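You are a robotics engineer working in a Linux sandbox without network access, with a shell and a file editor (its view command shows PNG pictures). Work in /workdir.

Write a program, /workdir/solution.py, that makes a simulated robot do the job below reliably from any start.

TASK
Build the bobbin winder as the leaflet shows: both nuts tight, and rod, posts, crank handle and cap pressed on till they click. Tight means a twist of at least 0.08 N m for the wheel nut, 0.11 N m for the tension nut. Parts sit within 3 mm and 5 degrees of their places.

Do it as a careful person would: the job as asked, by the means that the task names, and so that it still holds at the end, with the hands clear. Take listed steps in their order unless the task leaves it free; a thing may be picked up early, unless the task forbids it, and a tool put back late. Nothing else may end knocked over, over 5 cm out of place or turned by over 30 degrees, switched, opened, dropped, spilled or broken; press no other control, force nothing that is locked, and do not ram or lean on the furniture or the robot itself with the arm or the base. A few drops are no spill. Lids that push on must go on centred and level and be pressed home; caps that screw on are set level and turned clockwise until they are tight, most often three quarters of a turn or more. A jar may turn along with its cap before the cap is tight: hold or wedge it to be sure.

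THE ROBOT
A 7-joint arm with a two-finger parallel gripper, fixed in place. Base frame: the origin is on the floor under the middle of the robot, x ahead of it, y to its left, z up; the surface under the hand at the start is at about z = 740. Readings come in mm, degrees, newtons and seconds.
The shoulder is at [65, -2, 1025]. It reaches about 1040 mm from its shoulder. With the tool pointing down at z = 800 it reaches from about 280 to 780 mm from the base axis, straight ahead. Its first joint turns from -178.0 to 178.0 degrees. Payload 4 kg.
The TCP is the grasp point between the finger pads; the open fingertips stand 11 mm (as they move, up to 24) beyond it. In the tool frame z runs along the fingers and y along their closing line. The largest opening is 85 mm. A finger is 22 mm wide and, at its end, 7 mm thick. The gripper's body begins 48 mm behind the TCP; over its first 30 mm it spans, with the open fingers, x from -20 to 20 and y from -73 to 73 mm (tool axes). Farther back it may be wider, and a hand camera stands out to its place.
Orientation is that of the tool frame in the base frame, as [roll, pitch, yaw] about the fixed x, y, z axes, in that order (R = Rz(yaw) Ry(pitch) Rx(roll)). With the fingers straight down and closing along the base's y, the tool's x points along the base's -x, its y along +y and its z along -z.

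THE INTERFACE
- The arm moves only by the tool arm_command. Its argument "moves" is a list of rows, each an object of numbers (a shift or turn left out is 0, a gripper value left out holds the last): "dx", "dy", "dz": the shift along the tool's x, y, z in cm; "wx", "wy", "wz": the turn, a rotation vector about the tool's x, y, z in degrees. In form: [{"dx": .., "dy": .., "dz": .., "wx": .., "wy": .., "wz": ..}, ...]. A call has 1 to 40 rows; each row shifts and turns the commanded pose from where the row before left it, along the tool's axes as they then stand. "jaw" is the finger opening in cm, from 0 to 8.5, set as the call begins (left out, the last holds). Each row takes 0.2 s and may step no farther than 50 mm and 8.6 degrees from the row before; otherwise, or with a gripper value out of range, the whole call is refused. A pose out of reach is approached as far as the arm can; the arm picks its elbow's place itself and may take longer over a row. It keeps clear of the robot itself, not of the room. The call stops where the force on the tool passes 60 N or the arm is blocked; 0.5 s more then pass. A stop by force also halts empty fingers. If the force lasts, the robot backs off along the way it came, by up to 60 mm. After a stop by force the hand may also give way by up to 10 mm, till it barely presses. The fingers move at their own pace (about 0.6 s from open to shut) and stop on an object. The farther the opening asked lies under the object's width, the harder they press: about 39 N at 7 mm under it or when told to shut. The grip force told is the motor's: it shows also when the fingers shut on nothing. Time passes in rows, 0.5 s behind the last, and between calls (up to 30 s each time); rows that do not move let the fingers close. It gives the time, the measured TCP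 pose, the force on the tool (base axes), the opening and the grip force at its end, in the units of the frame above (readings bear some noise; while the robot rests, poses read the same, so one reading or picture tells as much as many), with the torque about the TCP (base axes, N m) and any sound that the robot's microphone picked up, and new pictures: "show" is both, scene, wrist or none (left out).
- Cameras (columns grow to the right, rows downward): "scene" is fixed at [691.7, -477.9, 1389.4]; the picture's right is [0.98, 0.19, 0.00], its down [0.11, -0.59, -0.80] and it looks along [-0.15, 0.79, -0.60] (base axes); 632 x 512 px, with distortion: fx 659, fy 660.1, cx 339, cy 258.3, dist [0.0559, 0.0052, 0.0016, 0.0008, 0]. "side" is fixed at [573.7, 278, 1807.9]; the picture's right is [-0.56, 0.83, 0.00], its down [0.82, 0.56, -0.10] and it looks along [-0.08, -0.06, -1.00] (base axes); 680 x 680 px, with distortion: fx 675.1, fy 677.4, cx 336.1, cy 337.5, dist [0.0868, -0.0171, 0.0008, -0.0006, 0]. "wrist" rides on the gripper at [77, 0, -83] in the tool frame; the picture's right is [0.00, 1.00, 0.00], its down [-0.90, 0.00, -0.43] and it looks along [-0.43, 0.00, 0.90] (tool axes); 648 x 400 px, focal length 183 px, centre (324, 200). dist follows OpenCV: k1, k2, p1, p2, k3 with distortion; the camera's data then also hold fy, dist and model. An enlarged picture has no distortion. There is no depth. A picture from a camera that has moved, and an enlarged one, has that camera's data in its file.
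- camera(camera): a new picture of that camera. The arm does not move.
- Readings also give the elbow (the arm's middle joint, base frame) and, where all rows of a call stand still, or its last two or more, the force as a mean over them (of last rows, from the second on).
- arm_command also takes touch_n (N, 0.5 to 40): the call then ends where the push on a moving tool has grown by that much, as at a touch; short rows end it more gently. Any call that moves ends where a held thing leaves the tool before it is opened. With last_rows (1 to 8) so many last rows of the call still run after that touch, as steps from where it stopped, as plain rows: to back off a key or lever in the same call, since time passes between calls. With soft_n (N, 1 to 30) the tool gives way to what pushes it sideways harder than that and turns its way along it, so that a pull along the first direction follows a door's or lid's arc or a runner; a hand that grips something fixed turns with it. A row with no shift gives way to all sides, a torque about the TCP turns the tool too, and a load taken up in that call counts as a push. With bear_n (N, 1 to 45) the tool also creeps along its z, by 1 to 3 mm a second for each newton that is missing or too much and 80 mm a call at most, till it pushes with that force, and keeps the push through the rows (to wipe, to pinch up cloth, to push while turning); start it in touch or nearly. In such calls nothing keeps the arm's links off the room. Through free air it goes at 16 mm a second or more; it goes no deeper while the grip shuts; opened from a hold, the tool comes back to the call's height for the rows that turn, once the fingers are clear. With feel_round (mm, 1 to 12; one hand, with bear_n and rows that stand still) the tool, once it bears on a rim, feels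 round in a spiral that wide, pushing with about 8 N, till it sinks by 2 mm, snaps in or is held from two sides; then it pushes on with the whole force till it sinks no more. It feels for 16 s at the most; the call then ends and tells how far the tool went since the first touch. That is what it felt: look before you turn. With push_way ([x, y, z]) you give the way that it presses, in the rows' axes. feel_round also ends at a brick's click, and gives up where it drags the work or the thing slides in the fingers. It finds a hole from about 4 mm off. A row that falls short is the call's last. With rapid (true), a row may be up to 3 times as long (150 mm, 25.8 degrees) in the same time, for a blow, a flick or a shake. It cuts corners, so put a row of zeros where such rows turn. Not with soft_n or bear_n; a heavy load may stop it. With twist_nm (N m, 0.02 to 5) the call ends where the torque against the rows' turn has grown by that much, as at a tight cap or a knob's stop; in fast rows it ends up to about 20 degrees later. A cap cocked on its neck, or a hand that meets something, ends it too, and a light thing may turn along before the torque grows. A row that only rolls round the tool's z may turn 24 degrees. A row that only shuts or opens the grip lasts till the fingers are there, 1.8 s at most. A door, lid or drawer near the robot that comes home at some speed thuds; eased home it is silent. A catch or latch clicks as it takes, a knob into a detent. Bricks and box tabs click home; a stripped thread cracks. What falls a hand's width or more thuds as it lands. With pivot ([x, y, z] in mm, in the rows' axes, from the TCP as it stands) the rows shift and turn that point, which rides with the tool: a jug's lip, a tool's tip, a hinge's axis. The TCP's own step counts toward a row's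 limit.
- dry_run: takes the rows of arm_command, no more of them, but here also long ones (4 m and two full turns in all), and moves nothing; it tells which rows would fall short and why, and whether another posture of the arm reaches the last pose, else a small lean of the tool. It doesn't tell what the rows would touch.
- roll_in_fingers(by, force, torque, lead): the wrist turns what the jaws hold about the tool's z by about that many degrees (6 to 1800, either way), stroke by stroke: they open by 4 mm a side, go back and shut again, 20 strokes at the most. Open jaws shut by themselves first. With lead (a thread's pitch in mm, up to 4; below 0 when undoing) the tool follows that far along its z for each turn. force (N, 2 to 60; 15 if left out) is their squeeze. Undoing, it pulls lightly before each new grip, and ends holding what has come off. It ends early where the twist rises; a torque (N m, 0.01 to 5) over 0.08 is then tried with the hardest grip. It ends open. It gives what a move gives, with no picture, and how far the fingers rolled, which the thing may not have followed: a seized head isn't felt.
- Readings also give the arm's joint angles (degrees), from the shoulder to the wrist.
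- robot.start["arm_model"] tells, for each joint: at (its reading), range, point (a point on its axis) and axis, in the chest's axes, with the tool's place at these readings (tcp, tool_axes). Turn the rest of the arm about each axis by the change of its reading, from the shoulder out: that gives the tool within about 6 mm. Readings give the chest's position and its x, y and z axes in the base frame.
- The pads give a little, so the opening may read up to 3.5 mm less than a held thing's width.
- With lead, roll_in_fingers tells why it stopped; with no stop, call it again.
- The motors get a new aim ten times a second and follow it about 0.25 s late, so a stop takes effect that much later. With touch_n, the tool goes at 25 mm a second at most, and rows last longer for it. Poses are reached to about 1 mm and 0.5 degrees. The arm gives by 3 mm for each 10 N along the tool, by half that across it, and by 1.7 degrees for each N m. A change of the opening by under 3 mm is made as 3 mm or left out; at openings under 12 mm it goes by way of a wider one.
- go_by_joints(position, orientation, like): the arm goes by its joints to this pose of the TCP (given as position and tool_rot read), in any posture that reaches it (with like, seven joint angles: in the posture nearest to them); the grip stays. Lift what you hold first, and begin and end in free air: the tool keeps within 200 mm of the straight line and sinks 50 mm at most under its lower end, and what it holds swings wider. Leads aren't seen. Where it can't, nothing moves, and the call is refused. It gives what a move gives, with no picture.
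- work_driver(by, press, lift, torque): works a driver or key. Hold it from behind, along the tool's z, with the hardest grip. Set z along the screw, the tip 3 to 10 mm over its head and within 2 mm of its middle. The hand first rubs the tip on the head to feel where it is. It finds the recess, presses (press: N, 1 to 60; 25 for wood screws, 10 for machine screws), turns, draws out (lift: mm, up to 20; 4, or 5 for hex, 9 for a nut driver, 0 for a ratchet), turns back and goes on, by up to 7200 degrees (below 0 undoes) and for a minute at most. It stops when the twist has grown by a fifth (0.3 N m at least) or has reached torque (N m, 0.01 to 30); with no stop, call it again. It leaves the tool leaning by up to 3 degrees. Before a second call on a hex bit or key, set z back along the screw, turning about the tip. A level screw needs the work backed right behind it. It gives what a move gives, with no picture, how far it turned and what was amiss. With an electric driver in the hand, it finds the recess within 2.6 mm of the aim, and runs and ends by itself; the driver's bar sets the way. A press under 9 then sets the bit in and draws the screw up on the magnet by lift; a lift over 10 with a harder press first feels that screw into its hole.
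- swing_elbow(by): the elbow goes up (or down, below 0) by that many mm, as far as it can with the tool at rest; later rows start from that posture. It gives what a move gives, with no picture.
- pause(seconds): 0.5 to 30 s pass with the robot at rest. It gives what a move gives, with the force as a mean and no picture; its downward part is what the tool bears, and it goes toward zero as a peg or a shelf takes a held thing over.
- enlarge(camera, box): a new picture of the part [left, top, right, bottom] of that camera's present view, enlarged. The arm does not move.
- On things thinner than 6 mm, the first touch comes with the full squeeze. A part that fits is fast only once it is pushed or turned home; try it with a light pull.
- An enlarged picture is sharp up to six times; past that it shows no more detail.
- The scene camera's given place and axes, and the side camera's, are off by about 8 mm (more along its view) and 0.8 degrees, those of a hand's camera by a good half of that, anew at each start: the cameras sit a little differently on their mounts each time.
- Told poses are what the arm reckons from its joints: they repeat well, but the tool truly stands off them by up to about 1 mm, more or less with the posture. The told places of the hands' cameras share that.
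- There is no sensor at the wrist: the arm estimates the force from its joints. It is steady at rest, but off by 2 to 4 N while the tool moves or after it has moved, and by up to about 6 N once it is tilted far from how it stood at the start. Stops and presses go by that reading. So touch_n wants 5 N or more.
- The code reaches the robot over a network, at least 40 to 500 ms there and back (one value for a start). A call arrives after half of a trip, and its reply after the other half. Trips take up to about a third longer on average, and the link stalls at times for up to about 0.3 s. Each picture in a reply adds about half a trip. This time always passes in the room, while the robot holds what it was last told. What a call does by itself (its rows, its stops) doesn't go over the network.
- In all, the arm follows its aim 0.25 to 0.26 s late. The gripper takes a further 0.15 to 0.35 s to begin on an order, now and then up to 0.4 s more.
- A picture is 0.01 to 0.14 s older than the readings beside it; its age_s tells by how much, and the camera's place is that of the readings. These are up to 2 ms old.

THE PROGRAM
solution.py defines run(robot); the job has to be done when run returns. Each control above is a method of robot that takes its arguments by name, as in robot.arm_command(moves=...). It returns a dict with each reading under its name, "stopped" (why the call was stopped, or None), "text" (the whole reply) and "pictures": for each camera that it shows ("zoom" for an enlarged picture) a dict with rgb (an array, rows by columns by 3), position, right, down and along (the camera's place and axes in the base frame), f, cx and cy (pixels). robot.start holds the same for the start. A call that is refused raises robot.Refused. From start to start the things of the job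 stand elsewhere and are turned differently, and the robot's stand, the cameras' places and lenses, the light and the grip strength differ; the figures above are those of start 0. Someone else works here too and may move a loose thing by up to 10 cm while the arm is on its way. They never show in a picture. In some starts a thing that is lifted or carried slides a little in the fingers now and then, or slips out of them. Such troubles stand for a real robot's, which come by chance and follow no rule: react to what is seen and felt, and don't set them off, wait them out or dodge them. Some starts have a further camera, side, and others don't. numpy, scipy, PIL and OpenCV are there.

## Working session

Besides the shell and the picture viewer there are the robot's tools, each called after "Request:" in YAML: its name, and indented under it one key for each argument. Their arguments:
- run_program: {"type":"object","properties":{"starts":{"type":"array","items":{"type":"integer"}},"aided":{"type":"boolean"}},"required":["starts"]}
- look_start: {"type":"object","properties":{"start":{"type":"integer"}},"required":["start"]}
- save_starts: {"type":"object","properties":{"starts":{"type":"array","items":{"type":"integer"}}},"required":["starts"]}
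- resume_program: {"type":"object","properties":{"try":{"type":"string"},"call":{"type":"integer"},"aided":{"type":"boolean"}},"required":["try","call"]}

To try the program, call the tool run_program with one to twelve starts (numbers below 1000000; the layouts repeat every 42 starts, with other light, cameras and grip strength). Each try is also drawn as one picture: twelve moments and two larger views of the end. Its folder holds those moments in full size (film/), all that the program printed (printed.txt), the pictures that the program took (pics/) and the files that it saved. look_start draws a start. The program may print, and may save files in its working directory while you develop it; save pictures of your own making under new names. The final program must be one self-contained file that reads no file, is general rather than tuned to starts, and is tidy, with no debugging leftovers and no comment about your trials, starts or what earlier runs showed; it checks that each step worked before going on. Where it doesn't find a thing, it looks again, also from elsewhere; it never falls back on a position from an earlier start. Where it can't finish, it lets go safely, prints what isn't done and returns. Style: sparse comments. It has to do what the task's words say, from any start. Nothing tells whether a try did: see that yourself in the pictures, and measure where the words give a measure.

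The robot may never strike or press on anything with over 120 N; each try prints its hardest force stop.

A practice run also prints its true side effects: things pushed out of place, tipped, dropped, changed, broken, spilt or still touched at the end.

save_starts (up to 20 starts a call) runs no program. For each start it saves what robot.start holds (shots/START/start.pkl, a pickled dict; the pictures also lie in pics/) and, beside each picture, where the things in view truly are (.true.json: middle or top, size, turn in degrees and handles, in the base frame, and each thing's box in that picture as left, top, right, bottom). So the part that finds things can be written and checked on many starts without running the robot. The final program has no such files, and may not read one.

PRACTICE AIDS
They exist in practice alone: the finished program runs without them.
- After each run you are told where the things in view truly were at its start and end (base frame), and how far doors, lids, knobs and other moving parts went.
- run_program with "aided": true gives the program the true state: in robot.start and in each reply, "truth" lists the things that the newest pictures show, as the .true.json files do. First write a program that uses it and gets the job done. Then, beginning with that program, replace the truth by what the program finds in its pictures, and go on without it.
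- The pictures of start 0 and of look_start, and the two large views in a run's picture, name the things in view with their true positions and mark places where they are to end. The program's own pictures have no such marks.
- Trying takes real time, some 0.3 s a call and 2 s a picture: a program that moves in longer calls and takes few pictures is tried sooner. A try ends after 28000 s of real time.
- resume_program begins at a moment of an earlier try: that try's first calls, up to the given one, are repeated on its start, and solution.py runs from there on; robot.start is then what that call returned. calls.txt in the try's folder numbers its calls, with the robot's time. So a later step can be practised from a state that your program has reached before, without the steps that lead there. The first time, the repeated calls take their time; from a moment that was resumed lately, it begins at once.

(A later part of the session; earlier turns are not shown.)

```bash
cd /workdir && cat src/60_room.py src/62_finder.py src/65_planner.py
```

```text
# ---------------------------------------------------------------- the table and what is on it

class Room:
    def __init__(self):
        self.table = self.base = self.rack = self.leaflet = self.white = None
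        self.loose, self.built = [], []

    def solids(self, *but):
        things = [self.table, self.base, self.rack, self.leaflet, *self.built, *self.loose]
        solids = [solid for thing in things if thing and thing not in but for solid in thing.solids()]
        if self.table and self.table not in but:
            wall = self.table.pose @ frame((0, TABLE.half[1] + 210, 400))
            solids.append(Solid(wall, (900, 200, 600)))
        return solids

    def screens(self, *but):
        return [slab.solids()[0] for slab in (self.base, self.rack, self.leaflet) if slab not in but]

    def fit_slab(self, slab, poses, views):
        """The best fit from these rough poses, with a liking for the first."""
        solids = self.screens(slab) + [solid for thing in self.built for solid in thing.solids()]
        poses = [best_pose(slab.shape, yawed(pose, span(2.5, 0.5)), views, level_shifts(16, 2),
                           solids=solids, step=3, exact=True) for pose in poses]
        poses = [fitted(slab.shape, pose, views, [3, 3, 0.01, 1], solids) for pose in poses]
        return max(poses, key=lambda p: agreement(slab.shape, p, views, solids) + 0.05 * (p is poses[0]))

    def fit_furniture(self, views):
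        rough = rough_layout(views, self.table)
        for old, new in ((self.base, rough.base), (self.rack, rough.rack)):
            if old.pose[:3, 0] @ new.pose[:3, 0] < 0:
                new.pose = new.pose @ HALF_TURN
        self.leaflet.pose = self.fit_slab(self.leaflet, [rough.leaflet.pose], views)
        self.move_base(self.fit_slab(self.base, [self.base.pose, rough.base.pose], views))
        self.rack.pose = self.fit_slab(self.rack, [self.rack.pose, rough.rack.pose], views)
        self.table.pose = self.fit_slab(self.table, [self.table.pose], views)
        ground = self.ground(20)
        self.white = np.median(colours_at(views, ground[ground[..., 2] == self.table.place[2]]), axis=0)

    def floor(self, points):
        """Height of the surface under points."""
        return np.select([self.base.inset(points) > 0, self.rack.inset(points) > 0],
                         [self.base.place[2], self.rack.place[2]], self.table.place[2])

    def ground(self, step):
        """An array of points on the surfaces, over the whole table."""
        x, y = (span(half, step) for half in TABLE.half)
        points = carry(self.table.pose, grid(x, y, [0]))
        points[:, 2] = self.floor(points)
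        return points.reshape(len(x), len(y), 3)

    def part(self, shape):
        return next((thing for thing in self.built if thing.shape is shape), None)

    def turn_wheel(self, by):
        change = about(self.part(WHEEL).place, turn(Z, by))
        for thing in filter(None, map(self.part, (WHEEL, HANDLE))):
            thing.pose = change @ thing.pose

    def move_base(self, pose):
        change = pose @ inv(self.base.pose)
        for thing in (self.base, *self.built):
            thing.pose = change @ thing.pose


def plan_view(view, points, solids=()):
    """Colours at a square array of points, and where the view shows them."""
    few = points[::3, ::3]
    seen = view.shows(few.reshape(-1, 3), solids).reshape(few.shape[:2])
    seen = ndimage.binary_erosion(seen, np.ones((3, 3)), border_value=1).repeat(3, 0).repeat(3, 1)
    return sample(view.rgb, view.project(points)), seen[:len(points), :points.shape[1]]


def find_slab(shape, views, centre, reach, hue=None, cell=3.0):
    """The level pose near the centre, and at its height, whose outline the views bear out best."""
    steps = span(reach, cell)
    size, mid = len(steps), len(steps) // 2
    points = centre + np.dstack([*np.meshgrid(steps, steps), np.zeros((size, size))])
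    layers, count = 0, 0.3
    for view in views:
        rgb, seen = plan_view(view, points)
        tint = np.log(rgb + 12.0) @ (hue or (0, 0, 0))
        tint = np.clip(tint - np.median(tint[seen & (rgb.sum(2) > np.percentile(rgb.sum(2), 70))]), 0, 0.3)
        layers = layers + np.dstack([View(rgb, None, 1, (0, 0)).grain, tint]) * seen[..., None]
        count = count + seen[..., None]
    layers = cv2.GaussianBlur((layers / count).astype(np.float32), (0, 0), 1.0)
    a, b = np.round(shape.half / cell).astype(int)
    found = []
    for yaw in np.arange(0, 180, np.degrees(1.5 / max(a, b))):
        turned = cv2.warpAffine(layers, cv2.getRotationMatrix2D((mid, mid), yaw, 1), (size, size))
        grain = turned[..., :2] @ turn(Z, 2 * yaw)[:2, 0].astype(np.float32)
        ends, sides = cv2.blur(grain, (1, 2 * b + 1))[b:-b], -cv2.blur(grain, (2 * a + 1, 1))[:, a:-a]
        score = (ends[:, :-2 * a] + ends[:, 2 * a:] + sides[:-2 * b] + sides[2 * b:]
                 + 3 * cv2.blur(turned[..., 2], (2 * a + 1, 2 * b + 1))[b:-b, a:-a])
        row, column = np.unravel_index(score.argmax(), score.shape)
        found.append((score.max(), yaw, steps[column + a], steps[row + b]))
    _, yaw, x, y = max(found)
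    return Thing(shape, frame(centre, turn(Z, yaw)) @ frame((x, y, 0)))


def find_leaflet(table, views):
    """The leaflet stands on the table's far half and leans back."""
    pose = table.pose @ frame(1.5 * Z, turn(X, LEAFLET_SLOPE)) @ frame((0, LEAFLET.half[1], 0))
    shifts = grid(span(160, 4), np.arange(40, 150, 4), [0]) @ table.pose[:3, :3].T
    return Thing(LEAFLET, best_pose(LEAFLET, yawed(pose, span(10, 2)), views, shifts, step=5, exact=True))


def rough_layout(views, table):
    room = Room()
    room.table = table
    if table.pose[:3, 1] @ table.place < 0:
        table.pose = table.pose @ HALF_TURN
    room.base = find_slab(BASE, views, table.place + BASE.thickness * Z, 520, hue=(-1, 1, 0))
    room.rack = find_slab(RACK, views, table.place + RACK.thickness * Z, 520, hue=(1, 0, -1))
    room.leaflet = find_leaflet(table, views)
    return room
# ---------------------------------------------------------------- finding the parts

CELL = 2.0
LIKELY = 0.26  # agreement from which a part counts as seen
TINTS = {"bare": (0, 0), "grey": (-0.03, 0.13), "yellow": (0.2, -0.5), "red": (0.75, -0.35),
         "blue": (-0.35, 0.6), "green": (-0.42, 0.17)}  # redness and blueness beside the table's


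def colours(rgb):
    """Redness, blueness and lightness, as logarithms."""
    return np.log(rgb + np.float32(10)) @ np.float32([[1, -0.5, 0.3], [-1, -0.5, 0.4], [0, 1, 0.3]])


def oddness(room, views, ground):
    """How unlike the bare surface each ground point looks from most sides; over 1 is telling."""
    levels, layers = ground[..., 2], []
    for view in views:
        seen = view.shows(ground.reshape(-1, 3) + 0.3 * Z, room.screens()).reshape(levels.shape)
        colour = colours(sample(view.rgb, view.project(ground))) / np.float32([0.05, 0.05, 0.4])
        odd = np.full(levels.shape, np.nan, np.float32)
        for level in np.unique(levels):
            here = ndimage.binary_erosion(seen & (levels == level))
            if here.sum() < 500:
                continue
            plain = np.median(colour[here], axis=0)
            for tolerance in (6, 3, 1.5):
                weight = here / (1 + (norm(colour - plain, axis=2) / tolerance) ** 4)
                sums = np.dstack([colour * weight[..., None], weight])
                sums = cv2.blur(cv2.blur(sums, (31, 31)), (31, 31))
                plain = (sums[..., :3] + 0.02 * plain) / (sums[..., 3:] + 0.02)
            miss = norm(colour - plain, axis=2)[here]
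            odd[here] = miss / (0.9 + 1.8 * np.median(miss))
        layers.append(odd)
    layers = np.sort(layers, axis=0)
    middle = np.maximum(np.isfinite(layers).sum(0) - 1, 0) // 2
    return np.nan_to_num(np.take_along_axis(layers, middle[None], 0)[0])


def blobs(room, views):
    """Groups of ground points where something may lie."""
    ground = room.ground(CELL)
    odd = oddness(room, views, ground) > 1
    odd = ndimage.binary_opening(ndimage.binary_closing(odd, iterations=2) | odd, np.ones((3, 3)))
    odd, groups = ndimage.binary_dilation(odd), []
    for level in np.unique(ground[..., 2]):
        labels, count = ndimage.label(odd & (ground[..., 2] == level))
        groups += [ground[labels == k + 1] for k in range(count)]
    return groups


def colours_at(views, points):
    return np.vstack([colours(sample(view.rgb, view.project(points)[None])[0])[view.shows(points)]
                      for view in views])


def tint_share(shape, found):
    """Share of these colours, told beside the table's, that suit the shape."""
    nearest = norm(found[:, None, :2] - list(TINTS.values()), axis=2).argmin(1)
    suits = [name in shape.tint or 0.3 * (name == "bare" and shape.tint is STEEL) for name in TINTS]
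    return np.array(suits)[nearest].sum() / (len(found) + 1)


def mouth_evidence(shape, pose, views):
    """Above 0 where the open end looks dark in its middle and the shut end does not."""
    total = 0.0
    for (z, sign), view in itertools.product(((0, 1), (shape.height, -1)), views):
        rings = [carry(pose, circle(r, z, 12)[0]) for r in (1.5, 5.7)]
        facing = -sign * pose[:3, 2] @ unit(view.eye - rings[0][0])
        if facing > 0.25 and view.shows(np.vstack(rings)).all():
            inner, outer = (np.median(colours_at([view], ring)[:, 2]) for ring in rings)
            total += sign * facing * np.clip((outer - inner) / 0.2 - 1, -1, 2)
    return total


class Guess(Thing):
    """A thing with the evidence for it."""

    def __init__(self, shape, pose, views, white=None):
        super().__init__(shape, pose)
        traces = [Trace(shape, pose, view) for view in views]
        play = grid([0, -1, 1], [0, -1, 1])[:, None]
        support = sum((t.support(0.002 * t.view.focal * play) * (1 - 0.08 * norm(play[:, 0], axis=1))).max()
                      for t in traces)
        length = sum(t.lengths.sum() for t in traces)
        if white is not None:
            found = colours_at(views, carry(pose, shape.skin(4) * [0.8, 0.8, 1])) - white
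            support *= np.interp(tint_share(shape, found), [0.1, 0.45], [0.4, 1])
        self.agreement, self.score = support / (length + 20), (support - CHANCE * length) / len(views)
        if shape in (HANDLE, CAP):
            self.score += 15 * mouth_evidence(shape, pose, views) / len(views)


def refined(shape, pose, views, white=None, leeway=0.3):
    if shape is WHEEL:
        pose = max(yawed(pose, span(180, 1.5)),
                   key=lambda p: sum(Trace(CRANK_PIN, p @ frame(CRANK), v).support()[0] for v in views))
    return Guess(shape, fitted(shape, pose, views, [2, 2, leeway, 5]), views, white)


def guess(shape, spots, coarse, fine, white):
    """The likeliest pose of a part that rests on one of these spots."""
    centre = spots.mean(0)
    yaws = np.arange(0, 180, min(15, 200 / shape.reach))
    stances = [(0, [0]), (shape.lying, yaws), (180, [0]), (shape.lying, yaws + 180)]
    poses = [best_pose(shape, [shape.resting(centre, tilt, yaw) for yaw in yaws], coarse, spots - centre, step=2.5)
             for tilt, yaws in stances[:2 if shape.either_way else 4]]
    return max((refined(shape, pose, fine, white) for pose in poses), key=lambda g: g.score)


def nearest_views(room, views, points):
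    views = [view for view in views if view.shows(points, room.screens()).mean() > 0.7]
    return sorted(views, key=lambda view: norm(view.eye - points.mean(0)))[:4]


def racked_parts(room, views, wanted):
    """The parts in the rack's own places; the rack is turned to suit them."""
    options = []
    for rack in (room.rack.pose, room.rack.pose @ HALF_TURN):
        found = []
        for shape, slot in RACK_SLOTS:
            thing = Thing(shape, rack @ frame(slot))
            patches = [view.patch(thing.middle, shape.reach + 10, 2.2, room.screens())
                       for view in nearest_views(room, views, thing.middle[None])]
            vacant = all(norm(other.place - thing.place) > 12 for other in room.loose)
            if patches and vacant and [g.shape for g in found].count(shape) < wanted.count(shape):
                pose = best_pose(shape, [thing.pose], patches, level_shifts(3, 1))
                part = refined(shape, pose, patches, room.white)
                found += [part] * int(part.agreement > LIKELY)
        options.append((rack, found))
    room.rack.pose, found = max(options, key=lambda option: sum(g.score for g in option[1]))
    return found


def unexplained(spots, solids):
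    return spots[np.min([solid.distance(spots + 6 * Z) for solid in solids], 0) > 5.5]


def find_parts(room, views, groups, wanted):
    """Of the wanted shapes, those on these groups of spots, where the room holds nothing yet."""
    known, sites = room.solids(room.table), []
    for spots in sorted(groups, key=len, reverse=True):
        while True:
            spots = unexplained(spots, known)
            near = len(spots) >= 20 and nearest_views(room, views, spots + 8 * Z)
            if not near:
                break
            centre = spots.mean(0) + 8 * Z
            radius = norm(spots - centre, axis=1).max() + 45
            coarse, fine = ([view.patch(centre, radius, scale, known) for view in near] for scale in (1, 2.2))
            tints = colours_at(fine, spots + 4 * Z) - room.white
            site = {}
            for shape in sorted(dict.fromkeys(wanted), key=lambda shape: -shape.radius):
                if tint_share(shape, tints) * len(spots) * CELL ** 2 > 0.5 * shape.radius ** 2:
                    site[shape] = guess(shape, spots, coarse, fine, room.white)
                    if shape.radius > 15 and site[shape].agreement > 0.45:
                        break
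            best = max(site.values(), key=lambda g: g.score, default=None)
            if not best or best.agreement < LIKELY:
                break
            sites.append({shape: g for shape, g in site.items()
                          if g.agreement > LIKELY and norm((g.middle - best.middle)[:2]) < 12})
            known += best.solids()
    scores = np.array([[site[shape].score if shape in site else 0 for site in sites] for shape in wanted])
    return [sites[k][wanted[i]] for i, k in zip(*linear_sum_assignment(-scores)) if scores[i, k] > 0]
# ---------------------------------------------------------------- choosing a grasp

PITCHES = [0, 12, 24, 31, 37, 45, 53, 66, 78, 90, 102, 114, 127, 135, 143, 156, 168]
SPINS = frame(rotation=turn(Z, np.arange(0, 360, 7.5)))
Grips = namedtuple("Grips", "poses costs width")  # tool poses in a part's frame, all turned alike
Station = namedtuple("Station", "cost pose opening")
Plan = namedtuple("Plan", "cost width take leave goal drop")
DEAD_END = 14.0  # cost of a stopover from which a further one is needed


@functools.lru_cache(maxsize=None)
def grips_of(shape):
    """Ways to hold a part: across its axis at many pitches, and by its two ends."""
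    radius, low, high = shape.grip
    line = np.linspace(low, high, 30)
    full = (line <= shape.waist[0]) | (line >= shape.waist[1])
    wider = np.array([z for r, a, b in shape.bulk if r > radius + 0.3 for z in np.linspace(a, b, 10)])
    families = []
    for pitch in {*PITCHES, *(-p for p in PITCHES), 180}:
        axes = turn(Y, pitch) @ pointing_down(0)
        across = span(12, 2)
        if 30 < abs(pitch) < 150:
            deepest = radius - 1.7 - PAD_HALF * abs(axes[0, 0])
            across = np.sign(pitch) * (np.array([-8, -5, -3, -1, 0, 1, 2, 4, 7]) - deepest)
        tips = grid(across, [0], np.arange(low - 6, high + 6, max(1.0, (high - low) / 16)))

        def depth(heights):
            x, _, z = np.moveaxis((heights[:, None] * Z - tips[:, None]) @ axes, -1, 0)
            side = PAD_HALF - np.abs(x)
            return np.min([side, -z, z + PAD_LENGTH - 4, 0.7 * (side - z) - 1], axis=0)

        contact = (np.clip((depth(line) - 1) / 4, 0, 1) * full).mean(1) * (high - low)
        good = (contact >= min(0.8 * (high - low), 2.2)) & (depth(wider) < -1.9).all(1)
        costs = 1.5 * np.exp(-contact / min(high - low, 8)) + 0.04 * (PAD_HALF - depth(line).max(1))
        poses = frame(tips - axes[:, 2] * tip_reach(2 * radius), axes)
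        families.append(Grips(poses[good], costs[good], 2 * radius))
    if shape.height < 72:
        tips = grid(np.arange(2.2, max(5.5, min(15, shape.radius - 1))), span(7, 1.75), [shape.height / 2])
        poses = frame(tips - X * tip_reach(shape.height), np.column_stack([Y, Z, X]))
        families.append(Grips(poses, 1.2 + 0.08 * np.abs(tips[:, 1]) + 2 / tips[:, 0], shape.height))
    return [family for family in families if len(family.costs)]


def awkwardness(poses):
    """Cost of the arm's posture and the hand's tilt."""
    tilt, cant = angle(poses[..., :3, 2], -Z), np.abs(angle(poses[..., :3, 1], Z) - 90)
    return np.where((tilt < 57) & (cant < 17), 1.5 * strain(poses) + tilt / 45 + cant / 12, np.inf)


def finger_room(poses, opening, solids):
    """Least distance of the fingers from the solids, for many poses at once."""
    points = np.vstack([grid(span(11, 5.5), [0, 7], [0]), grid([-11, 11], [0, 7], [-8, -16]),
                        grid(span(5.5, 5.5), [0], [-4, -8]), grid(span(9, 4.5), [13.5], [-5]),
                        grid([-9, 9], [13.5], [-15])]) + [0, opening / 2, tip_reach(opening)]
    points = np.vstack([points, points * [1, -1, 1]]) @ np.swapaxes(poses[:, :3, :3], 1, 2)
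    points += poses[:, None, :3, 3]
    room = np.full(len(poses), 9.0)
    for solid in solids:
        room = np.minimum(room, solid.distance(points.reshape(-1, 3)).reshape(len(poses), -1).min(1))
    return room


class Site:
    """A pose of a part at which the hand is to take or leave it."""

    def __init__(self, thing, solids, cost=0.0, drop=0.0, snug=False):
        self.thing, self.cost, self.drop = thing, cost + drop / 6, drop
        self.plays, self.margin = ([3.5, 2.0], 0.7) if snug else ([11.0, 5.0], 1.3)
        self.pose = shifted(thing.pose, Z * drop)
        self.solids = thing.shape.solids(self.pose) + solids
        self.near = [s for s in self.solids if s.distance(thing.middle[None])[0] < thing.shape.reach + 30]
        self.neighbours = [s for s in self.near if s in solids]

    def spin_costs(self, grips):
        return self.cost + awkwardness(self.pose @ SPINS @ grips.poses[grips.costs.argmin()])

    def stations(self, grips):
        """Costs by grip and way, the tool's poses, and the ways' openings."""
        spins = np.flatnonzero(np.isfinite(self.spin_costs(grips)))
        poses = self.pose @ SPINS[spins] @ grips.poses[:, None]
        flat, costs, openings = poses.reshape(-1, 4, 4), [], grips.width + np.array(self.plays)
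        shuts = finger_room(flat, grips.width - 2, self.neighbours) > 0.4
        unease = np.where(shuts, self.cost + awkwardness(flat), np.inf).reshape(poses.shape[:2])
        for opening in openings:
            cost = np.full(len(flat), np.inf)
            free = finger_room(flat, opening, self.near) > self.margin + 0.15
            if free.any():
                beside = finger_room(shifted(flat[free], 3.5 * Z), opening, self.near)
                cost[free] = np.maximum(0, 5 - beside) ** 2 / 8
            costs.append(cost.reshape(poses.shape[:2]) + unease)
        return np.hstack(costs), np.hstack([poses, poses]), openings.repeat(len(spins))

    def lets_in(self, pose, opening):
        way = shifted(pose, np.array([0, 12, 30])[:, None] * Z)
        return (np.isfinite(strain(way)).all()
                and Body(opening).gap(way, self.solids, self.margin) >= self.margin)


def plan_move(sources, targets, limit=np.inf):
    """The cheapest grasp, if under the limit, that takes a part from a source to a target."""
    options, best, tables = [], None, {}
    for number, grips in enumerate(grips_of(sources[0].thing.shape)):
        least = {site: site.spin_costs(grips).min() for site in sources + targets}
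        options += [(least[a] + least[b] + grips.costs.min(), number, grips, (a, b))
                    for a in sources for b in targets]
    for bound, number, grips, ends in sorted(options, key=lambda option: option[0]):
        if bound >= limit - 0.15:
            break
        for site in ends:
            if (site, number) not in tables:
                tables[site, number] = site.stations(grips)
        for _ in range(40):
            total = grips.costs + sum(tables[site, number][0].min(1) for site in ends)
            k, stations = total.argmin(), []
            if total[k] >= limit:
                break
            for site in ends:
                costs, poses, openings = tables[site, number]
                way = costs[k].argmin()
                if site.lets_in(poses[k, way], openings[way]):
                    stations.append(Station(costs[k, way], poses[k, way], openings[way]))
                else:
                    costs[poses[:, way, 2, 3] < poses[k, way, 2, 3] + 1.5, way] = np.inf
            if len(stations) == 2:
                limit, best = total[k], Plan(total[k], grips.width, *stations, ends[1].thing, ends[1].drop)
    return best


def free_spots(room, thing, count=3):
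    """Bare places on the table, in easy reach and with room round them."""
    ground = room.ground(15).reshape(-1, 3)
    ground = ground[ground[:, 2] == room.table.place[2]]
    clear = np.min([room.table.inset(ground)]
                   + [s.distance(ground + 8 * Z) for s in room.solids(room.table, thing)], axis=0)
    costs = (np.maximum(0, thing.shape.reach + 50 - clear) ** 2 / 400 + norm(ground - thing.middle, axis=1) / 600
             + (np.maximum(0, np.abs(norm((ground - SHOULDER)[:, :2], axis=1) - 480) - 60) / 100) ** 2)
    costs[clear < thing.shape.reach + 12] = np.inf
    spots = []
    while len(spots) < count and np.isfinite(costs).any():
        spots.append(ground[costs.argmin()])
        costs[norm(ground - spots[-1], axis=1) < 70] = np.inf
    return spots


def sources_of(thing, solids, snug=False):
    return [Site(end, solids, snug=snug) for end in (thing, thing.reversed())[:1 + thing.shape.either_way]]


def stopovers(shape, spot, solids, targets, limit):
    """Sites at a spot to put a part down at for a new grasp, with the cost of going on from there."""
    sites, stances = [], [(0, 0), (180, 0)] * (shape not in (GUIDE, ROD, RED_POST))
    for tilt, yaw in stances + [(shape.lying, yaw) for yaw in (180, 135, 225, 90, 270, 0)]:
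        laid = Thing(shape, shape.resting(spot, tilt, yaw + bearing(outward(spot))))
        onward = plan_move(sources_of(laid, solids), targets, limit)
        cost = onward.cost if onward else DEAD_END
        if cost < limit:
            sites += [Site(laid, solids, cost, drop) for drop in (0, 3)[:1 + (tilt == 0)]]
    return sites


def plan_part(room, thing, goal, most_drop, moved, snug=False):
    """The next move that brings a part to its goal, or nearer to it."""
    solids = room.solids(thing)
    sources = sources_of(thing, solids, snug)
    targets = [Site(goal, solids, 0, drop) for drop in (0, 3, 6, 10, 16) if drop <= most_drop]
    direct, roundabout = plan_move(sources, targets), None
    if direct and (moved > 1 or direct.cost < 4.5):
        return direct
    cost = direct.cost if direct else np.inf
    for spot in free_spots(room, thing):
        staged = plan_move(sources, stopovers(thing.shape, spot, solids, targets, cost - 1.5), cost + 1.5)
        if staged and staged.cost < DEAD_END:
            return staged
        roundabout = roundabout or staged
    return direct or roundabout or (None if snug else plan_part(room, thing, goal, most_drop, moved, True))
```

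```bash
cd /workdir && cat src/68_steps.py src/70_pilot.py src/75_survey.py
```

```text
# ---------------------------------------------------------------- the leaflet's steps

# A part ends at a height over a place on the base, and first meets its mate a rise above that.
Step = namedtuple("Step", "shape mate at height rise finish", defaults=[None])
STEPS = [
    Step(COLLAR, AXLE, AXLE_AT, 0, 48.5),
    Step(COLLAR, SPINDLE_PIN, SPINDLE_AT, 0, 29.6),
    Step(WHEEL, AXLE, AXLE_AT, 10, 38.5),
    Step(SPINDLE, SPINDLE_PIN, SPINDLE_AT, 10, 19.6),
    Step(WHEEL_NUT, AXLE, AXLE_AT, 37.5, 11, "screw"),
    Step(HANDLE, CRANK_PIN, CRANK * LEVEL, CRANK[2], 14, "press"),
    Step(DISC, STUD, STUD_AT, 7.5, 39.1),
    Step(DISC, STUD, STUD_AT, 12.5, 34.1),
    Step(SPRING, STUD, STUD_AT, 17.3, 29.3),
    Step(TENSION_NUT, STUD, STUD_AT, 33.5, 13.1, "screw"),
    Step(GUIDE, hole(3.25), GUIDE_AT, -12, 12, "press"),
    Step(RED_POST, hole(5.25), RED_POST_AT, -12, 12, "press"),
    Step(ROD, hole(4.3), ROD_AT, -12, 12, "press"),
    Step(SEAT, ROD, ROD_AT, 6, 78),
    Step(SPOOL, ROD, ROD_AT, 15, 69),
    Step(CAP, ROD, ROD_AT, 73, 11, "press"),
    Step(BOBBIN, PEG, PEGS_AT[0], 0, 12),
    Step(BOBBIN, PEG, PEGS_AT[1], 0, 12),
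    Step(BOBBIN, SPINDLE, SPINDLE_AT, 46, 12)]
SHORT_OF_HOME = {None: 0.0, "press": 1.5, "screw": 6.2}  # where a part comes to rest by itself


def home_of(step, room):
    carrier = room.part(WHEEL) if step.shape is HANDLE else room.base
    return Thing(step.shape, carrier.pose @ frame(step.at + Z * step.height))
# ---------------------------------------------------------------- moving about

class Pilot:
    """Takes the hand, and what it holds, round everything in the room."""

    def __init__(self, robot):
        self.arm, self.room = Arm(robot), Room()
        self.held = None  # a Thing whose pose is in the tool frame

    def raised(self, pose, body, height):
        rise = self.room.table.place[2] + height - body.lowest(pose)
        return within_reach(shifted(pose, Z * max(0, rise)))

    def travel(self, target, opening=None):
        arm, solids = self.arm, self.room.solids()
        if not self.held and self.twisted():
            self.untwist()
        now = Body(arm.opening, self.held)
        then = now if opening is None else Body(opening)
        heights = [75, 100, 125, 170, 230, 300][0 if self.held else 2:]
        if norm((target - arm.aim)[:2, 3]) < 130:
            heights = [0, 30, 60] + heights
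        for height, bow in sorted(itertools.product(heights, (0, 70, 150)), key=lambda o: o[0] + o[1] / 3):
            a, b = self.raised(arm.aim, now, height), self.raised(target, then, height)
            way = sweep(a, b, bow, 12, 3)
            if all(body.gap(way, solids, 9) >= 9 for body in {now, then}):
                break
        jaw = {} if opening is None else {"jaw": opening / 10}
        if norm(a - arm.aim) > 1:
            arm.glide(between(arm.aim, a))
        arm.glide(sweep(arm.aim, b, bow), **jaw)
        if norm(b - target) > 0.2:
            arm.glide(between(arm.aim, target))

    def twisted(self):
        joints = self.arm.joints
        off = joints - posture(self.arm.aim)
        return abs(joints[2]) > 45 or abs(joints[4]) > 140 or not abs(off[4] + off[6]) < 90

    def untwist(self):
        """Goes up and back to an easy posture."""
        arm = self.arm
        body = Body(arm.opening, self.held)
        for height in (125, 330):
            arm.line(self.raised(arm.aim, body, height))
        place = SHOULDER * LEVEL + 380 * outward(arm.aim[:3, 3]) + Z * arm.aim[2, 3]
        if not arm.go_by_joints(frame(place, leaning(place, 0, 0))):
            raise Setback("the arm could not get back to an easy posture")

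    def viewpoint(self, point, size, earlier=(), end_on=None, but=()):
        """A free pose that shows the point from close by, and from elsewhere than earlier views."""
        roll, lean, distance, ahead = grid(span(150, 15), [-25, -12, 0, 12, 22, 32, 42],
                                           [38, 70, 105, 150, 210], [0, 45]).T
        turns = leaning(point, roll, lean)
        poses = frame(point + turns[..., 0] * ahead[:, None] - turns[..., 2] * (size + distance)[:, None],
                      turns)
        eyes = (poses @ LENS)[:, :3, 3]
        rolled = np.abs((posture(poses) - np.nan_to_num(posture(self.arm.aim)))[:, [4, 6]].sum(1))
        cost = strain(poses) + np.abs(lean) / 30 + distance / 110 + ahead / 200 + rolled / 400
        for view in earlier:
            cost += np.maximum(0, 36 - angle(eyes - point, view.eye - point)) / 15
        if end_on is not None:
            cost += 5 * np.maximum(0, 0.7 - np.abs(unit(eyes - point) @ end_on))
        solids, screens, body = self.room.solids(), self.room.solids(*but), Body(WIDE_OPEN)
        marks = point + 0.5 * size * np.array([Z, X, -X, Y, -Y])
        for k in np.argsort(cost)[:np.isfinite(cost).sum()]:
            if body.gap(poses[k], solids, 14) >= 14 and not hidden(screens, eyes[k], marks).any():
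                return poses[k]
        raise Setback("no free place to look from")
# ---------------------------------------------------------------- looking about

class Scout(Pilot):
    """Finds things with the hand's camera."""

    def __init__(self, robot):
        super().__init__(robot)
        self.heights = itertools.cycle([380, 310, 350, 260])

    def find_layout(self):
        arm = self.arm
        eye = camera_pose(arm.robot.start["pictures"]["scene"])
        centre = eye[:3, 3] + eye[:3, 2] * (TABLE_HEIGHT - eye[2, 3]) / eye[2, 2]
        high = TABLE_HEIGHT + 410
        arm.shift(Z * (high - arm.aim[2, 3]), jaw=WIDE_OPEN / 10)
        views = []
        for aside in (0, -25, 25):
            place = SHOULDER * LEVEL + 340 * turn(Z, aside) @ outward(centre) + Z * high
            arm.go_by_joints(frame(place, leaning(place, 0, 25)))
            views.append(arm.picture())
            for roll in (-110, 110):
                arm.follow(sweep(arm.aim, frame(place, leaning(place, roll, 5))))
                views.append(arm.picture())
            self.room = rough_layout(views, find_slab(TABLE, views, centre, 760))
            if self.fit_mount(views, [5, 4, 3, 2, 2], 0.01) > 0.2:
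                return
        raise Setback("the base is not to be seen")

    def fit_mount(self, views, reaches, leeway):
        """Fits the base and the camera's seat on the hand together."""
        base = self.room.base
        x = fit_edges(BASE, views, slid(base.pose), [5, 5, leeway, 2, 3, 3, 5, 0.5, 0.5, 0.5], reaches,
                      mounting=lambda x: twist(x[4:]))
        self.arm.mount = self.arm.mount @ twist(x[4:])
        base.pose = max((slid(base.pose)(x), slid(base.pose)(x) @ HALF_TURN),
                        key=lambda pose: agreement(BASE, pose, views))
        return agreement(BASE, base.pose, views)

    def calibrate(self):
        arm, room, wide, close = self.arm, self.room, [], []
        for roll, height, lean in ((125, 130, 0), (60, 210, 0), (0, 120, 20), (0, 120, -12),
                                   (-60, 120, 0), (-125, 190, 0)):
            place = room.base.place + Z * height
            poses = within_reach(shifted(frame(place, leaning(place, roll, lean)),
                                         np.arange(0, 200, 20)[:, None] * (Z / 2 - outward(place))))
            self.travel(max(poses, key=lambda pose: Body(WIDE_OPEN).gap(pose, room.solids(), 35)), WIDE_OPEN)
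            wide.append(arm.picture())
            close += [arm.look(carry(room.base.pose, X * x), 80) for x in (-80, 80)]
        mount = arm.mount
        self.fit_mount(wide, [8, 6, 4, 3, 2], 1)
        for view in close:
            view.pose = view.pose @ inv(mount) @ arm.mount
        self.fit_mount(close, [4, 3], 1)
        if self.fit_mount(close, [3, 2, 2], 1) < 0.25:
            raise Setback("the base does not look as the leaflet shows it")
        for slab, under in ((room.table, BASE.thickness), (room.rack, BASE.thickness - RACK.thickness)):
            slab.pose = shifted(slab.pose, Z * (room.base.place[2] - under - slab.place[2]))

    def panoramas(self, marks, count, height):
        """Sharp pictures from high up that together show each mark from several sides."""
        arm, room, offers = self.arm, self.room, []
        solids, screens, body = room.solids(), room.screens(), Body(WIDE_OPEN)
        for x, y, roll in grid(span(400, 100), np.arange(-350, 200, 100), span(120, 60)):
            eye = carry(room.table.pose, (x, y, height))
            turned = leaning(eye, roll, np.interp(norm((eye - SHOULDER)[:2]), [300, 750], [5, 25]))
            pose = within_reach(frame(eye - turned @ LENS[:3, 3], turned))
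            if strain(pose) < 0.5 and body.gap(pose, solids, 40) >= 40:
                view = arm.blank(pose)
                offers.append((pose, view.shows(marks, screens) * (angle(view.eye - marks, Z) < 50)
                               * unit(view.eye - marks)[:, 2]))
        chosen, wanted = [], np.ones(len(marks))
        while offers and len(chosen) < count:
            pose, shown = max(offers, key=lambda offer: offer[1] @ wanted)
            chosen.append((pose, shown))
            wanted *= 1 - 0.7 * shown
            offers = [o for o in offers if norm(((o[0] - pose) @ LENS)[:3, 3]) > 130]
        views = []
        for pose, shown in sorted(chosen, key=lambda offer: bearing(offer[0][:3, 3])):
            if shown.any():
                self.travel(pose, WIDE_OPEN)
                views.append(arm.panorama(marks[shown > 0]))
        return views

    def missing(self):
        shapes = list(KIT)
        for thing in self.room.built + self.room.loose:
            shapes.remove(thing.shape)
        return shapes

    def survey(self):
        """Finds every loose part anew, from other heights too if one is missing."""
        self.search(anew=True)
        for _ in range(2):
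            if self.missing():
                self.search()

    def search(self, anew=False):
        room, height = self.room, next(self.heights)
        views = self.panoramas(room.ground(30).reshape(-1, 3) + 8 * Z, round(2660 / height), height)
        small = [view.shrunk(4) for view in views]
        if anew:
            room.fit_furniture(small)
            room.loose = []
        room.loose += racked_parts(room, views, self.missing())
        groups = blobs(room, small)
        room.loose += find_parts(room, views, groups, self.missing())
        for spots in sorted(groups, key=lambda spots: -room.leaflet.solids()[0].distance(spots).min()):
            spots = unexplained(spots, room.solids(room.table))
            if self.missing() and len(spots) >= 20 and np.ptp(spots, axis=0).max() < 130:
                centre = spots.mean(0) + 8 * Z
                with contextlib.suppress(Setback):
                    close = self.close_views(centre, 30, norm(spots - centre, axis=1).max() + 30)
                    room.loose += find_parts(room, close, [spots], self.missing())

    def close_views(self, point, size, radius, end_on=None, but=(), earlier=()):
        views = []
        for side in (end_on, None):
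            self.travel(self.viewpoint(point, size, [*earlier, *views], side, but), WIDE_OPEN)
            views.append(self.arm.look(point, radius))
        return views

    def patches(self, views, thing, radius):
        solids = self.room.solids(self.room.table, thing)
        return [[view.patch(thing.middle, radius, scale, solids) for view in views] for scale in (1.5, 4)]

    def inspect(self, thing):
        """Looks closely at a loose part and sets its pose right."""
        room, shape, views = self.room, thing.shape, []
        radius, lies = shape.reach + 16, bool(abs(thing.axis[2]) < 0.5)
        for _ in range(2):
            end_on = thing.axis if lies and shape in (HANDLE, CAP) else None
            views += self.close_views(thing.middle, thing.top - thing.middle[2], radius, end_on, [thing], views)
            coarse, fine = self.patches(views, thing, radius)
            poses = [thing.pose] + [thing.reversed().pose] * (shape in (HANDLE, CAP, GUIDE) and (lies or shape is CAP))
            poses = [about(thing.middle, turn(Z, yaw)) @ pose for pose in poses for yaw in span(24 * lies, 4)]
            poses = [best_pose(shape, some, coarse, level_shifts(10, 1), step=2)
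                     for some in np.reshape(poses, (-1, 13 if lies else 1, 4, 4))]
            best = max((refined(shape, pose, fine) for pose in poses), key=lambda g: g.score)
            if best.agreement > LIKELY and (end_on is None or mouth_evidence(shape, best.pose, fine) > 0.4):
                thing.pose = best.pose
                return
        raise Setback(f"the {shape.name} is not where it was")
```

```bash
cd /workdir && cat src/80_handling.py src/90_job.py
```

```text
# ---------------------------------------------------------------- handling parts

class Handler(Scout):
    """Takes parts up, sets them down and fits them."""

    def __init__(self, robot):
        super().__init__(robot)
        self.taken_at, self.width, self.first_fit = None, 0.0, 0.0

    def lower(self, pose, step, touch):
        """Goes to the pose unless the hand meets something; tells how far above it the hand stays."""
        arm = self.arm
        before = arm.force
        for _ in range(4):
            start = arm.pose
            if (arm.line(pose, step, touch_n=touch) or norm(arm.force - before) > 0.6 * touch
                    or norm((arm.pose - start)[:3, 3]) < 1):
                break
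        return arm.pose[2, 3] - pose[2, 3]

    def ease(self):
        self.arm.shift(Z * (self.arm.pose[2, 3] - self.arm.aim[2, 3]))

    def rise(self, by):
        self.arm.glide(within_reach(between(self.arm.aim, shifted(self.arm.aim, Z * by), 8)))

    def reach_round(self, thing, pose, opening):
        """Brings the open fingers down beside a thing."""
        clear = thing.top + 10 - Body(opening).lowest(pose)
        self.travel(within_reach(shifted(pose, Z * clear)), opening)
        if self.lower(pose, 3, 9) > 1.5:
            self.rise(clear)
            raise Setback(f"the fingers met something beside the {thing.shape.name}")

    def take(self, thing, plan):
        arm = self.arm
        self.reach_round(thing, plan.take.pose, plan.take.opening)
        arm.jaw(0)
        if not -4 < arm.opening - plan.width < 1.5:
            found = arm.opening
            arm.jaw(plan.take.opening)
            self.rise(thing.shape.height + 20)
            raise Setback(f"the fingers shut to {found:.1f} mm in place of the {thing.shape.name}")
        self.room.loose.remove(thing)
        planned = inv(plan.leave.pose) @ shifted(plan.goal.pose, Z * plan.drop)
        off = (inv(arm.pose) @ plan.take.pose)[:3, 3]
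        self.held, self.width = Thing(thing.shape, shifted(planned, off * [1, 0, 1])), arm.opening
        self.taken_at, self.first_fit = plan.take.pose, 0.0
        self.first_fit = self.regauge()
        self.rise(25)

    def holding(self):
        return self.held and self.arm.opening > max(2.0, self.width - 4)

    def let_go(self, opening):
        arm = self.arm
        thing = Thing(self.held.shape, arm.pose @ self.held.pose)
        arm.jaw(opening)
        self.held = None
        self.rise(thing.top + 12 - Body(opening).lowest(arm.aim))

    def withdraw(self):
        """Lifts the hand clear, and lays anything that it holds on a bare place."""
        arm = self.arm
        if self.held and not self.holding():
            self.held = None
        arm.line(self.raised(arm.aim, Body(arm.opening, self.held), 130), 8)
        if self.held:
            thing = Thing(self.held.shape, self.taken_at @ self.held.pose)
            spot = free_spots(self.room, thing)[0]
            slew = turn(Z, bearing(outward(spot)) - bearing(outward(thing.middle)))
            pose = shifted(about(thing.middle, slew) @ self.taken_at, spot - thing.middle)
            pose = shifted(pose, Z * (spot[2] - Body(arm.opening, self.held).lowest(pose)))
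            self.travel(within_reach(shifted(pose, 25 * Z)))
            self.lower(within_reach(pose), 1.5, 6)
            self.let_go(arm.opening + 10)
        arm.line(self.raised(arm.aim, Body(arm.opening), 170))

    def regauge(self):
        """Sees how the held part sits in the fingers now."""
        arm, held, shape = self.arm, self.held, self.held.shape
        if not self.holding():
            raise Setback(f"the {shape.name} has slipped out")
        view = arm.look(carry(arm.pose, held.middle), shape.reach + 10)
        tool, pad = arm.pose, Z * (tip_reach(arm.opening) - 7)
        coarse, fine = ([view.patch(carry(tool, held.middle), shape.reach + 14, scale)] for scale in (2, 5))

        def fit(pose, spread):
            def placing(x):
                return tool @ frame(x[:3]) @ about(pad, turn(Y, x[3])) @ pose
            return Guess(shape, placing(fit_edges(shape, fine, placing, spread, [6, 4, 3, 2])), fine)

        stayed = fit(held.pose, [1, 0.5, 0.03, 0.3])
        rough = best_pose(shape, [tool @ about(pad, turn(Y, a)) @ held.pose for a in span(24, 4)], coarse,
                          grid(span(8, 0.8), [0], span(10, 1)) @ tool[:3, :3].T, step=2, exact=True)
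        slipped = fit(inv(tool) @ rough, [1, 0.5, 1, 2])
        worse = stayed.agreement < 0.8 * self.first_fit
        best = slipped if worse and slipped.score > stayed.score + 0.15 * abs(stayed.score) + 8 else stayed
        held.pose = inv(tool) @ best.pose
        return best.agreement

    def aim_for(self, goal, like):
        """The tool pose, turned much like the given one, that puts the held part at the goal."""
        axes = swing(like[:3, :3] @ self.held.axis, goal.axis) @ like[:3, :3]
        return frame(goal.place - axes @ self.held.place, axes)

    def set_down(self, plan):
        self.travel(shifted(plan.leave.pose, 16 * Z))
        self.regauge()
        pose = shifted(self.aim_for(plan.goal, plan.leave.pose), Z * plan.drop)
        self.lower(shifted(pose, -0.7 * Z), 1.5, 6)
        self.let_go(plan.leave.opening)
        self.room.loose.append(plan.goal)

    def refit_base(self, point):
        """Sees where the base stands, as told from the hand's present pose."""
        arm, room = self.arm, self.room
        views = [arm.picture(), arm.look(point, 60)]
        solids = room.solids(room.table, room.base)
        if self.held:
            solids += self.held.shape.solids(arm.pose @ self.held.pose)
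        pose = best_pose(BASE, yawed(room.base.pose, span(3, 1)), views[:1], level_shifts(6, 1),
                         solids=solids, step=3, exact=True)
        pose = fitted(BASE, pose, views[:1], [2, 2, 0.03, 1], solids)
        pose = fitted(BASE, pose, views, [1, 1, 0.1, 0.5], solids)
        if agreement(BASE, pose, views, solids) < 0.25:
            raise Setback("the base is not where it was")
        room.move_base(pose)

    def insert(self, step, plan):
        """Lowers the held part on to its pin or into its hole, trying round about if it meets the rim."""
        arm, short = self.arm, SHORT_OF_HOME[step.finish] + plan.drop
        rim = step.rise - short
        self.travel(within_reach(shifted(plan.leave.pose, Z * (rim + 14))))
        rings = [(0, 0), *((1.2, a) for a in (0, 180, 60, 240, 120, 300)), (0, 0),
                 *((2.3, a) for a in range(0, 360, 36))]
        for radius, way in rings:
            self.regauge()
            if radius == 0:
                self.refit_base(home_of(step, self.room).place)
            aside = radius * turn(Z, way) @ unit(plan.leave.pose[:3, 0] * LEVEL)
            pose = shifted(self.aim_for(home_of(step, self.room), plan.leave.pose), aside + Z * short)
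            self.lower(shifted(pose, Z * (rim + 3)), 4, 8)
            arm.rest()
            arm.aim = between(arm.aim, arm.pose, count=2)[0]
            self.lower(shifted(pose, -Z * (0.7 if step.finish is None else 2.5) * (plan.drop == 0)), 1.2, 7)
            left = arm.pose[2, 3] - pose[2, 3]
            if left < max(rim - 3.2, 2.0) and not (step.at is AXLE_AT and 9 < rim - left < 14.2):
                break
            arm.line(shifted(pose, Z * (rim + 5)), 5)
        else:
            raise Setback(f"the {step.shape.name} would not go on")
        if left > 2:
            self.lower(pose, 1.2, 12)
        self.ease()
        self.let_go(plan.leave.opening)

    def upright_pose(self, point, opening, but, leans=(0,), rolls=span(120, 15)):
        """The freest easy tool pose with the fingertips at a point."""
        roll, lean = grid(rolls, leans).T
        axes = leaning(point, roll, lean)
        poses = frame(point - axes[..., 2] * tip_reach(opening), axes)
        costs = strain(poses) + strain(shifted(poses, 25 * Z)) + np.abs(lean) / 15 + np.abs(roll) / 500
        body, solids = Body(opening), self.room.solids(but, self.room.base)
        for k in np.argsort(costs)[:np.isfinite(costs).sum()]:
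            if body.gap(poses[k], solids, 3) >= 3:
                return poses[k]
        raise Setback("there is no room for the hand")

    def press(self, thing, high, force):
        """Presses on a part's top, astride any pin, till it clicks or bears the force; tells if it did."""
        arm, shape = self.arm, thing.shape
        bore = shape.profile[:, 0].min()
        opening = min(2 * bore + 3, 2 * shape.radius - 5) if bore else 0
        top = thing.place + Z * (shape.height + high)
        pose = self.upright_pose(top, opening, thing, span(24, 4))
        self.travel(shifted(pose, 22 * Z), opening)
        clicks, before = arm.clicks, arm.force
        self.lower(shifted(pose, -(high + 3) * Z), 1.5, 6)
        spot = arm.pose[:3, 3]

        def done():
            return arm.clicks > clicks or (arm.force - before)[2] > force

        while not done() and spot[2] - arm.aim[2, 3] < 45 and arm.pose[2, 3] > pose[2, 3] - high - 5:
            if not arm.shift(LEVEL * (spot - arm.pose[:3, 3] + 0.15 * (arm.force - before)) - 2.5 * Z):
                break
        pressed = done()
        arm.line(shifted(pose, 4 * Z), 4)
        self.rise(20)
        return pressed

    def tighten(self, thing, high):
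        """Rolls a nut down its thread; tells whether it stopped hard."""
        arm, width = self.arm, 2 * thing.shape.radius
        nut = Thing(thing.shape, shifted(thing.pose, Z * high))
        self.reach_round(nut, self.upright_pose(nut.place + 3.5 * Z, width, thing, rolls=[-45]), width + 9)
        rolled, tight = 0.0, False
        while not tight and rolled < 3600:
            for by, torque in ((900, 0.2), (90, 0.3)):
                reply = arm.note(arm.robot.roll_in_fingers(by=by, lead=1, torque=torque))
                rolled += max(reply["fingers rolled"], 100)
                if "twist" not in (arm.stopped or ""):
                    break
                tight = True
        arm.aim = arm.pose
        self.rise(25)
        return tight

    def turn_crank(self):
        """Turns the wheel by its crank till that points along the base."""
        arm, room = self.arm, self.room
        wheel, handle = room.part(WHEEL), room.part(HANDLE)
        lever = HANDLE if handle else CRANK_PIN
        for _ in range(4):
            self.check(handle or wheel)
            by = np.clip(wrap(bearing(room.base.pose[:3, 0]) - bearing(wheel.pose[:3, 0])), -110, 110)
            if abs(by) < (2.5 if handle else 12):
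                return
            crank, opening = Thing(lever, wheel.pose @ frame(CRANK)), 2 * lever.radius + 6
            over = np.degrees(np.arcsin(3 / CRANK[0])) * np.sign(by)
            arc = np.array([about(wheel.place, turn(Z, a))
                            for a in (*np.linspace(0, by + over, 3 + int(abs(by + over) / 2.5)), by)])
            ways = [arc @ crank.pose @ frame(Z * (5 + tip_reach(opening)), pointing_down(yaw))
                    for yaw in (0, 180)]
            way = min(ways, key=lambda way: strain(way).max())
            self.reach_round(crank, way[0], opening)
            arm.follow(way[1:], touch_n=12)
            self.rise(lever.height + 10)
            room.turn_wheel(bearing(arm.pose[:3, 0]) - bearing(way[0, :3, 0]))

    def check(self, thing, rise=0.0):
        """How far above its place a built part is seen; None if it is not seen there."""
        room, shape, wheel = self.room, thing.shape, self.room.part(WHEEL)
        poses, radius = [thing.pose], shape.reach + 14 + rise / 3
        if shape is HANDLE:
            poses = [about(wheel.place, turn(Z, yaw)) @ thing.pose for yaw in span(35, 5)]
            radius += 15
        views = self.close_views(thing.middle, shape.height / 2, radius, but=[room.base, *room.built])
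        coarse, fine = self.patches(views, thing, radius + 4)
        shifts = grid(span(2, 1), span(2, 1), np.arange(-2, rise + 3))
        seen = refined(shape, best_pose(shape, poses, coarse, shifts, exact=True), fine, leeway=1)
        high = seen.place[2] - thing.place[2]
        if seen.agreement < LIKELY or high < -2.5:
            return None
        if shape in (WHEEL, HANDLE):
            crank = seen.pose[:3, 0] if shape is WHEEL else seen.place - wheel.place
            room.turn_wheel(bearing(crank) - bearing(wheel.pose[:3, 0]))
        return high
# ---------------------------------------------------------------- the job

class Builder(Handler):
    def __init__(self, robot):
        super().__init__(robot)
        self.troubles = (Setback, robot.Refused)
        self.to_do = list(STEPS)

    def bring(self, step):
        room, shape = self.room, step.shape
        goal = Thing(shape, shifted(home_of(step, room).pose, Z * SHORT_OF_HOME[step.finish]))
        things = sorted((thing for thing in room.loose if thing.shape is shape),
                        key=lambda thing: norm(thing.place - goal.place))
        for thing in things:
            for moved in range(4):
                self.inspect(thing)
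                plan = plan_part(room, thing, goal, (step.rise - SHORT_OF_HOME[step.finish]) / 3, moved)
                if not plan:
                    break
                self.take(thing, plan)
                if plan.goal is goal:
                    return self.insert(step, plan)
                self.set_down(plan)
                thing = plan.goal
        raise Setback(f"there is no way to take the {shape.name}" if things
                      else f"no {shape.name} is to be seen")

    def secure(self, step, thing, clicked):
        """Presses or screws a part home, and sees that it is there."""
        firm = not step.finish or step.finish == "press" and clicked
        for _ in range(4):
            high = self.check(thing, step.rise)
            if high is None:
                self.room.built.remove(thing)
                raise Setback(f"the {step.shape.name} is not at its place")
            if firm and high < 2.5:
                return
            if step.finish == "screw":
                firm = self.tighten(thing, high)
            else:
                firm = self.press(thing, high, 52 if step.finish else 10) or firm
        raise Setback(f"the {step.shape.name} would not go home")

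    def do(self, step):
        room, clicks = self.room, self.arm.clicks
        if len(room.built) + len(self.to_do) == len(STEPS):
            if step.shape not in self.missing() or self.check(home_of(step, room), step.rise) is None:
                if step.shape is HANDLE:
                    self.turn_crank()
                self.bring(step)
            room.built.append(home_of(step, room))
        self.secure(step, room.built[-1], self.arm.clicks > clicks)
        self.to_do.pop(0)

    def persist(self, action, *arguments):
        """Does something; after a setback frees the hand, looks about anew and tries again."""
        for attempt in range(6):
            try:
                if attempt and self.room.white is not None:
                    self.withdraw()
                    self.survey()
                return action(*arguments)
            except self.troubles as trouble:
                print(f"Setback: {trouble}.")
        raise Setback("too many setbacks")

    def prepare(self):
        self.find_layout()
        self.calibrate()
        self.survey()

    def build(self):
        try:
            self.persist(self.prepare)
            for step in STEPS:
                self.persist(self.do, step)
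            self.persist(self.turn_crank)
            print("The bobbin winder is built.")
        except Setback:
            print("Not done:", ", ".join(step.shape.name for step in self.to_do) or "setting the crank straight")
        finally:
            if self.room.table:
                with contextlib.suppress(*self.troubles):
                    self.withdraw()


def run(robot):
    Builder(robot).build()
```

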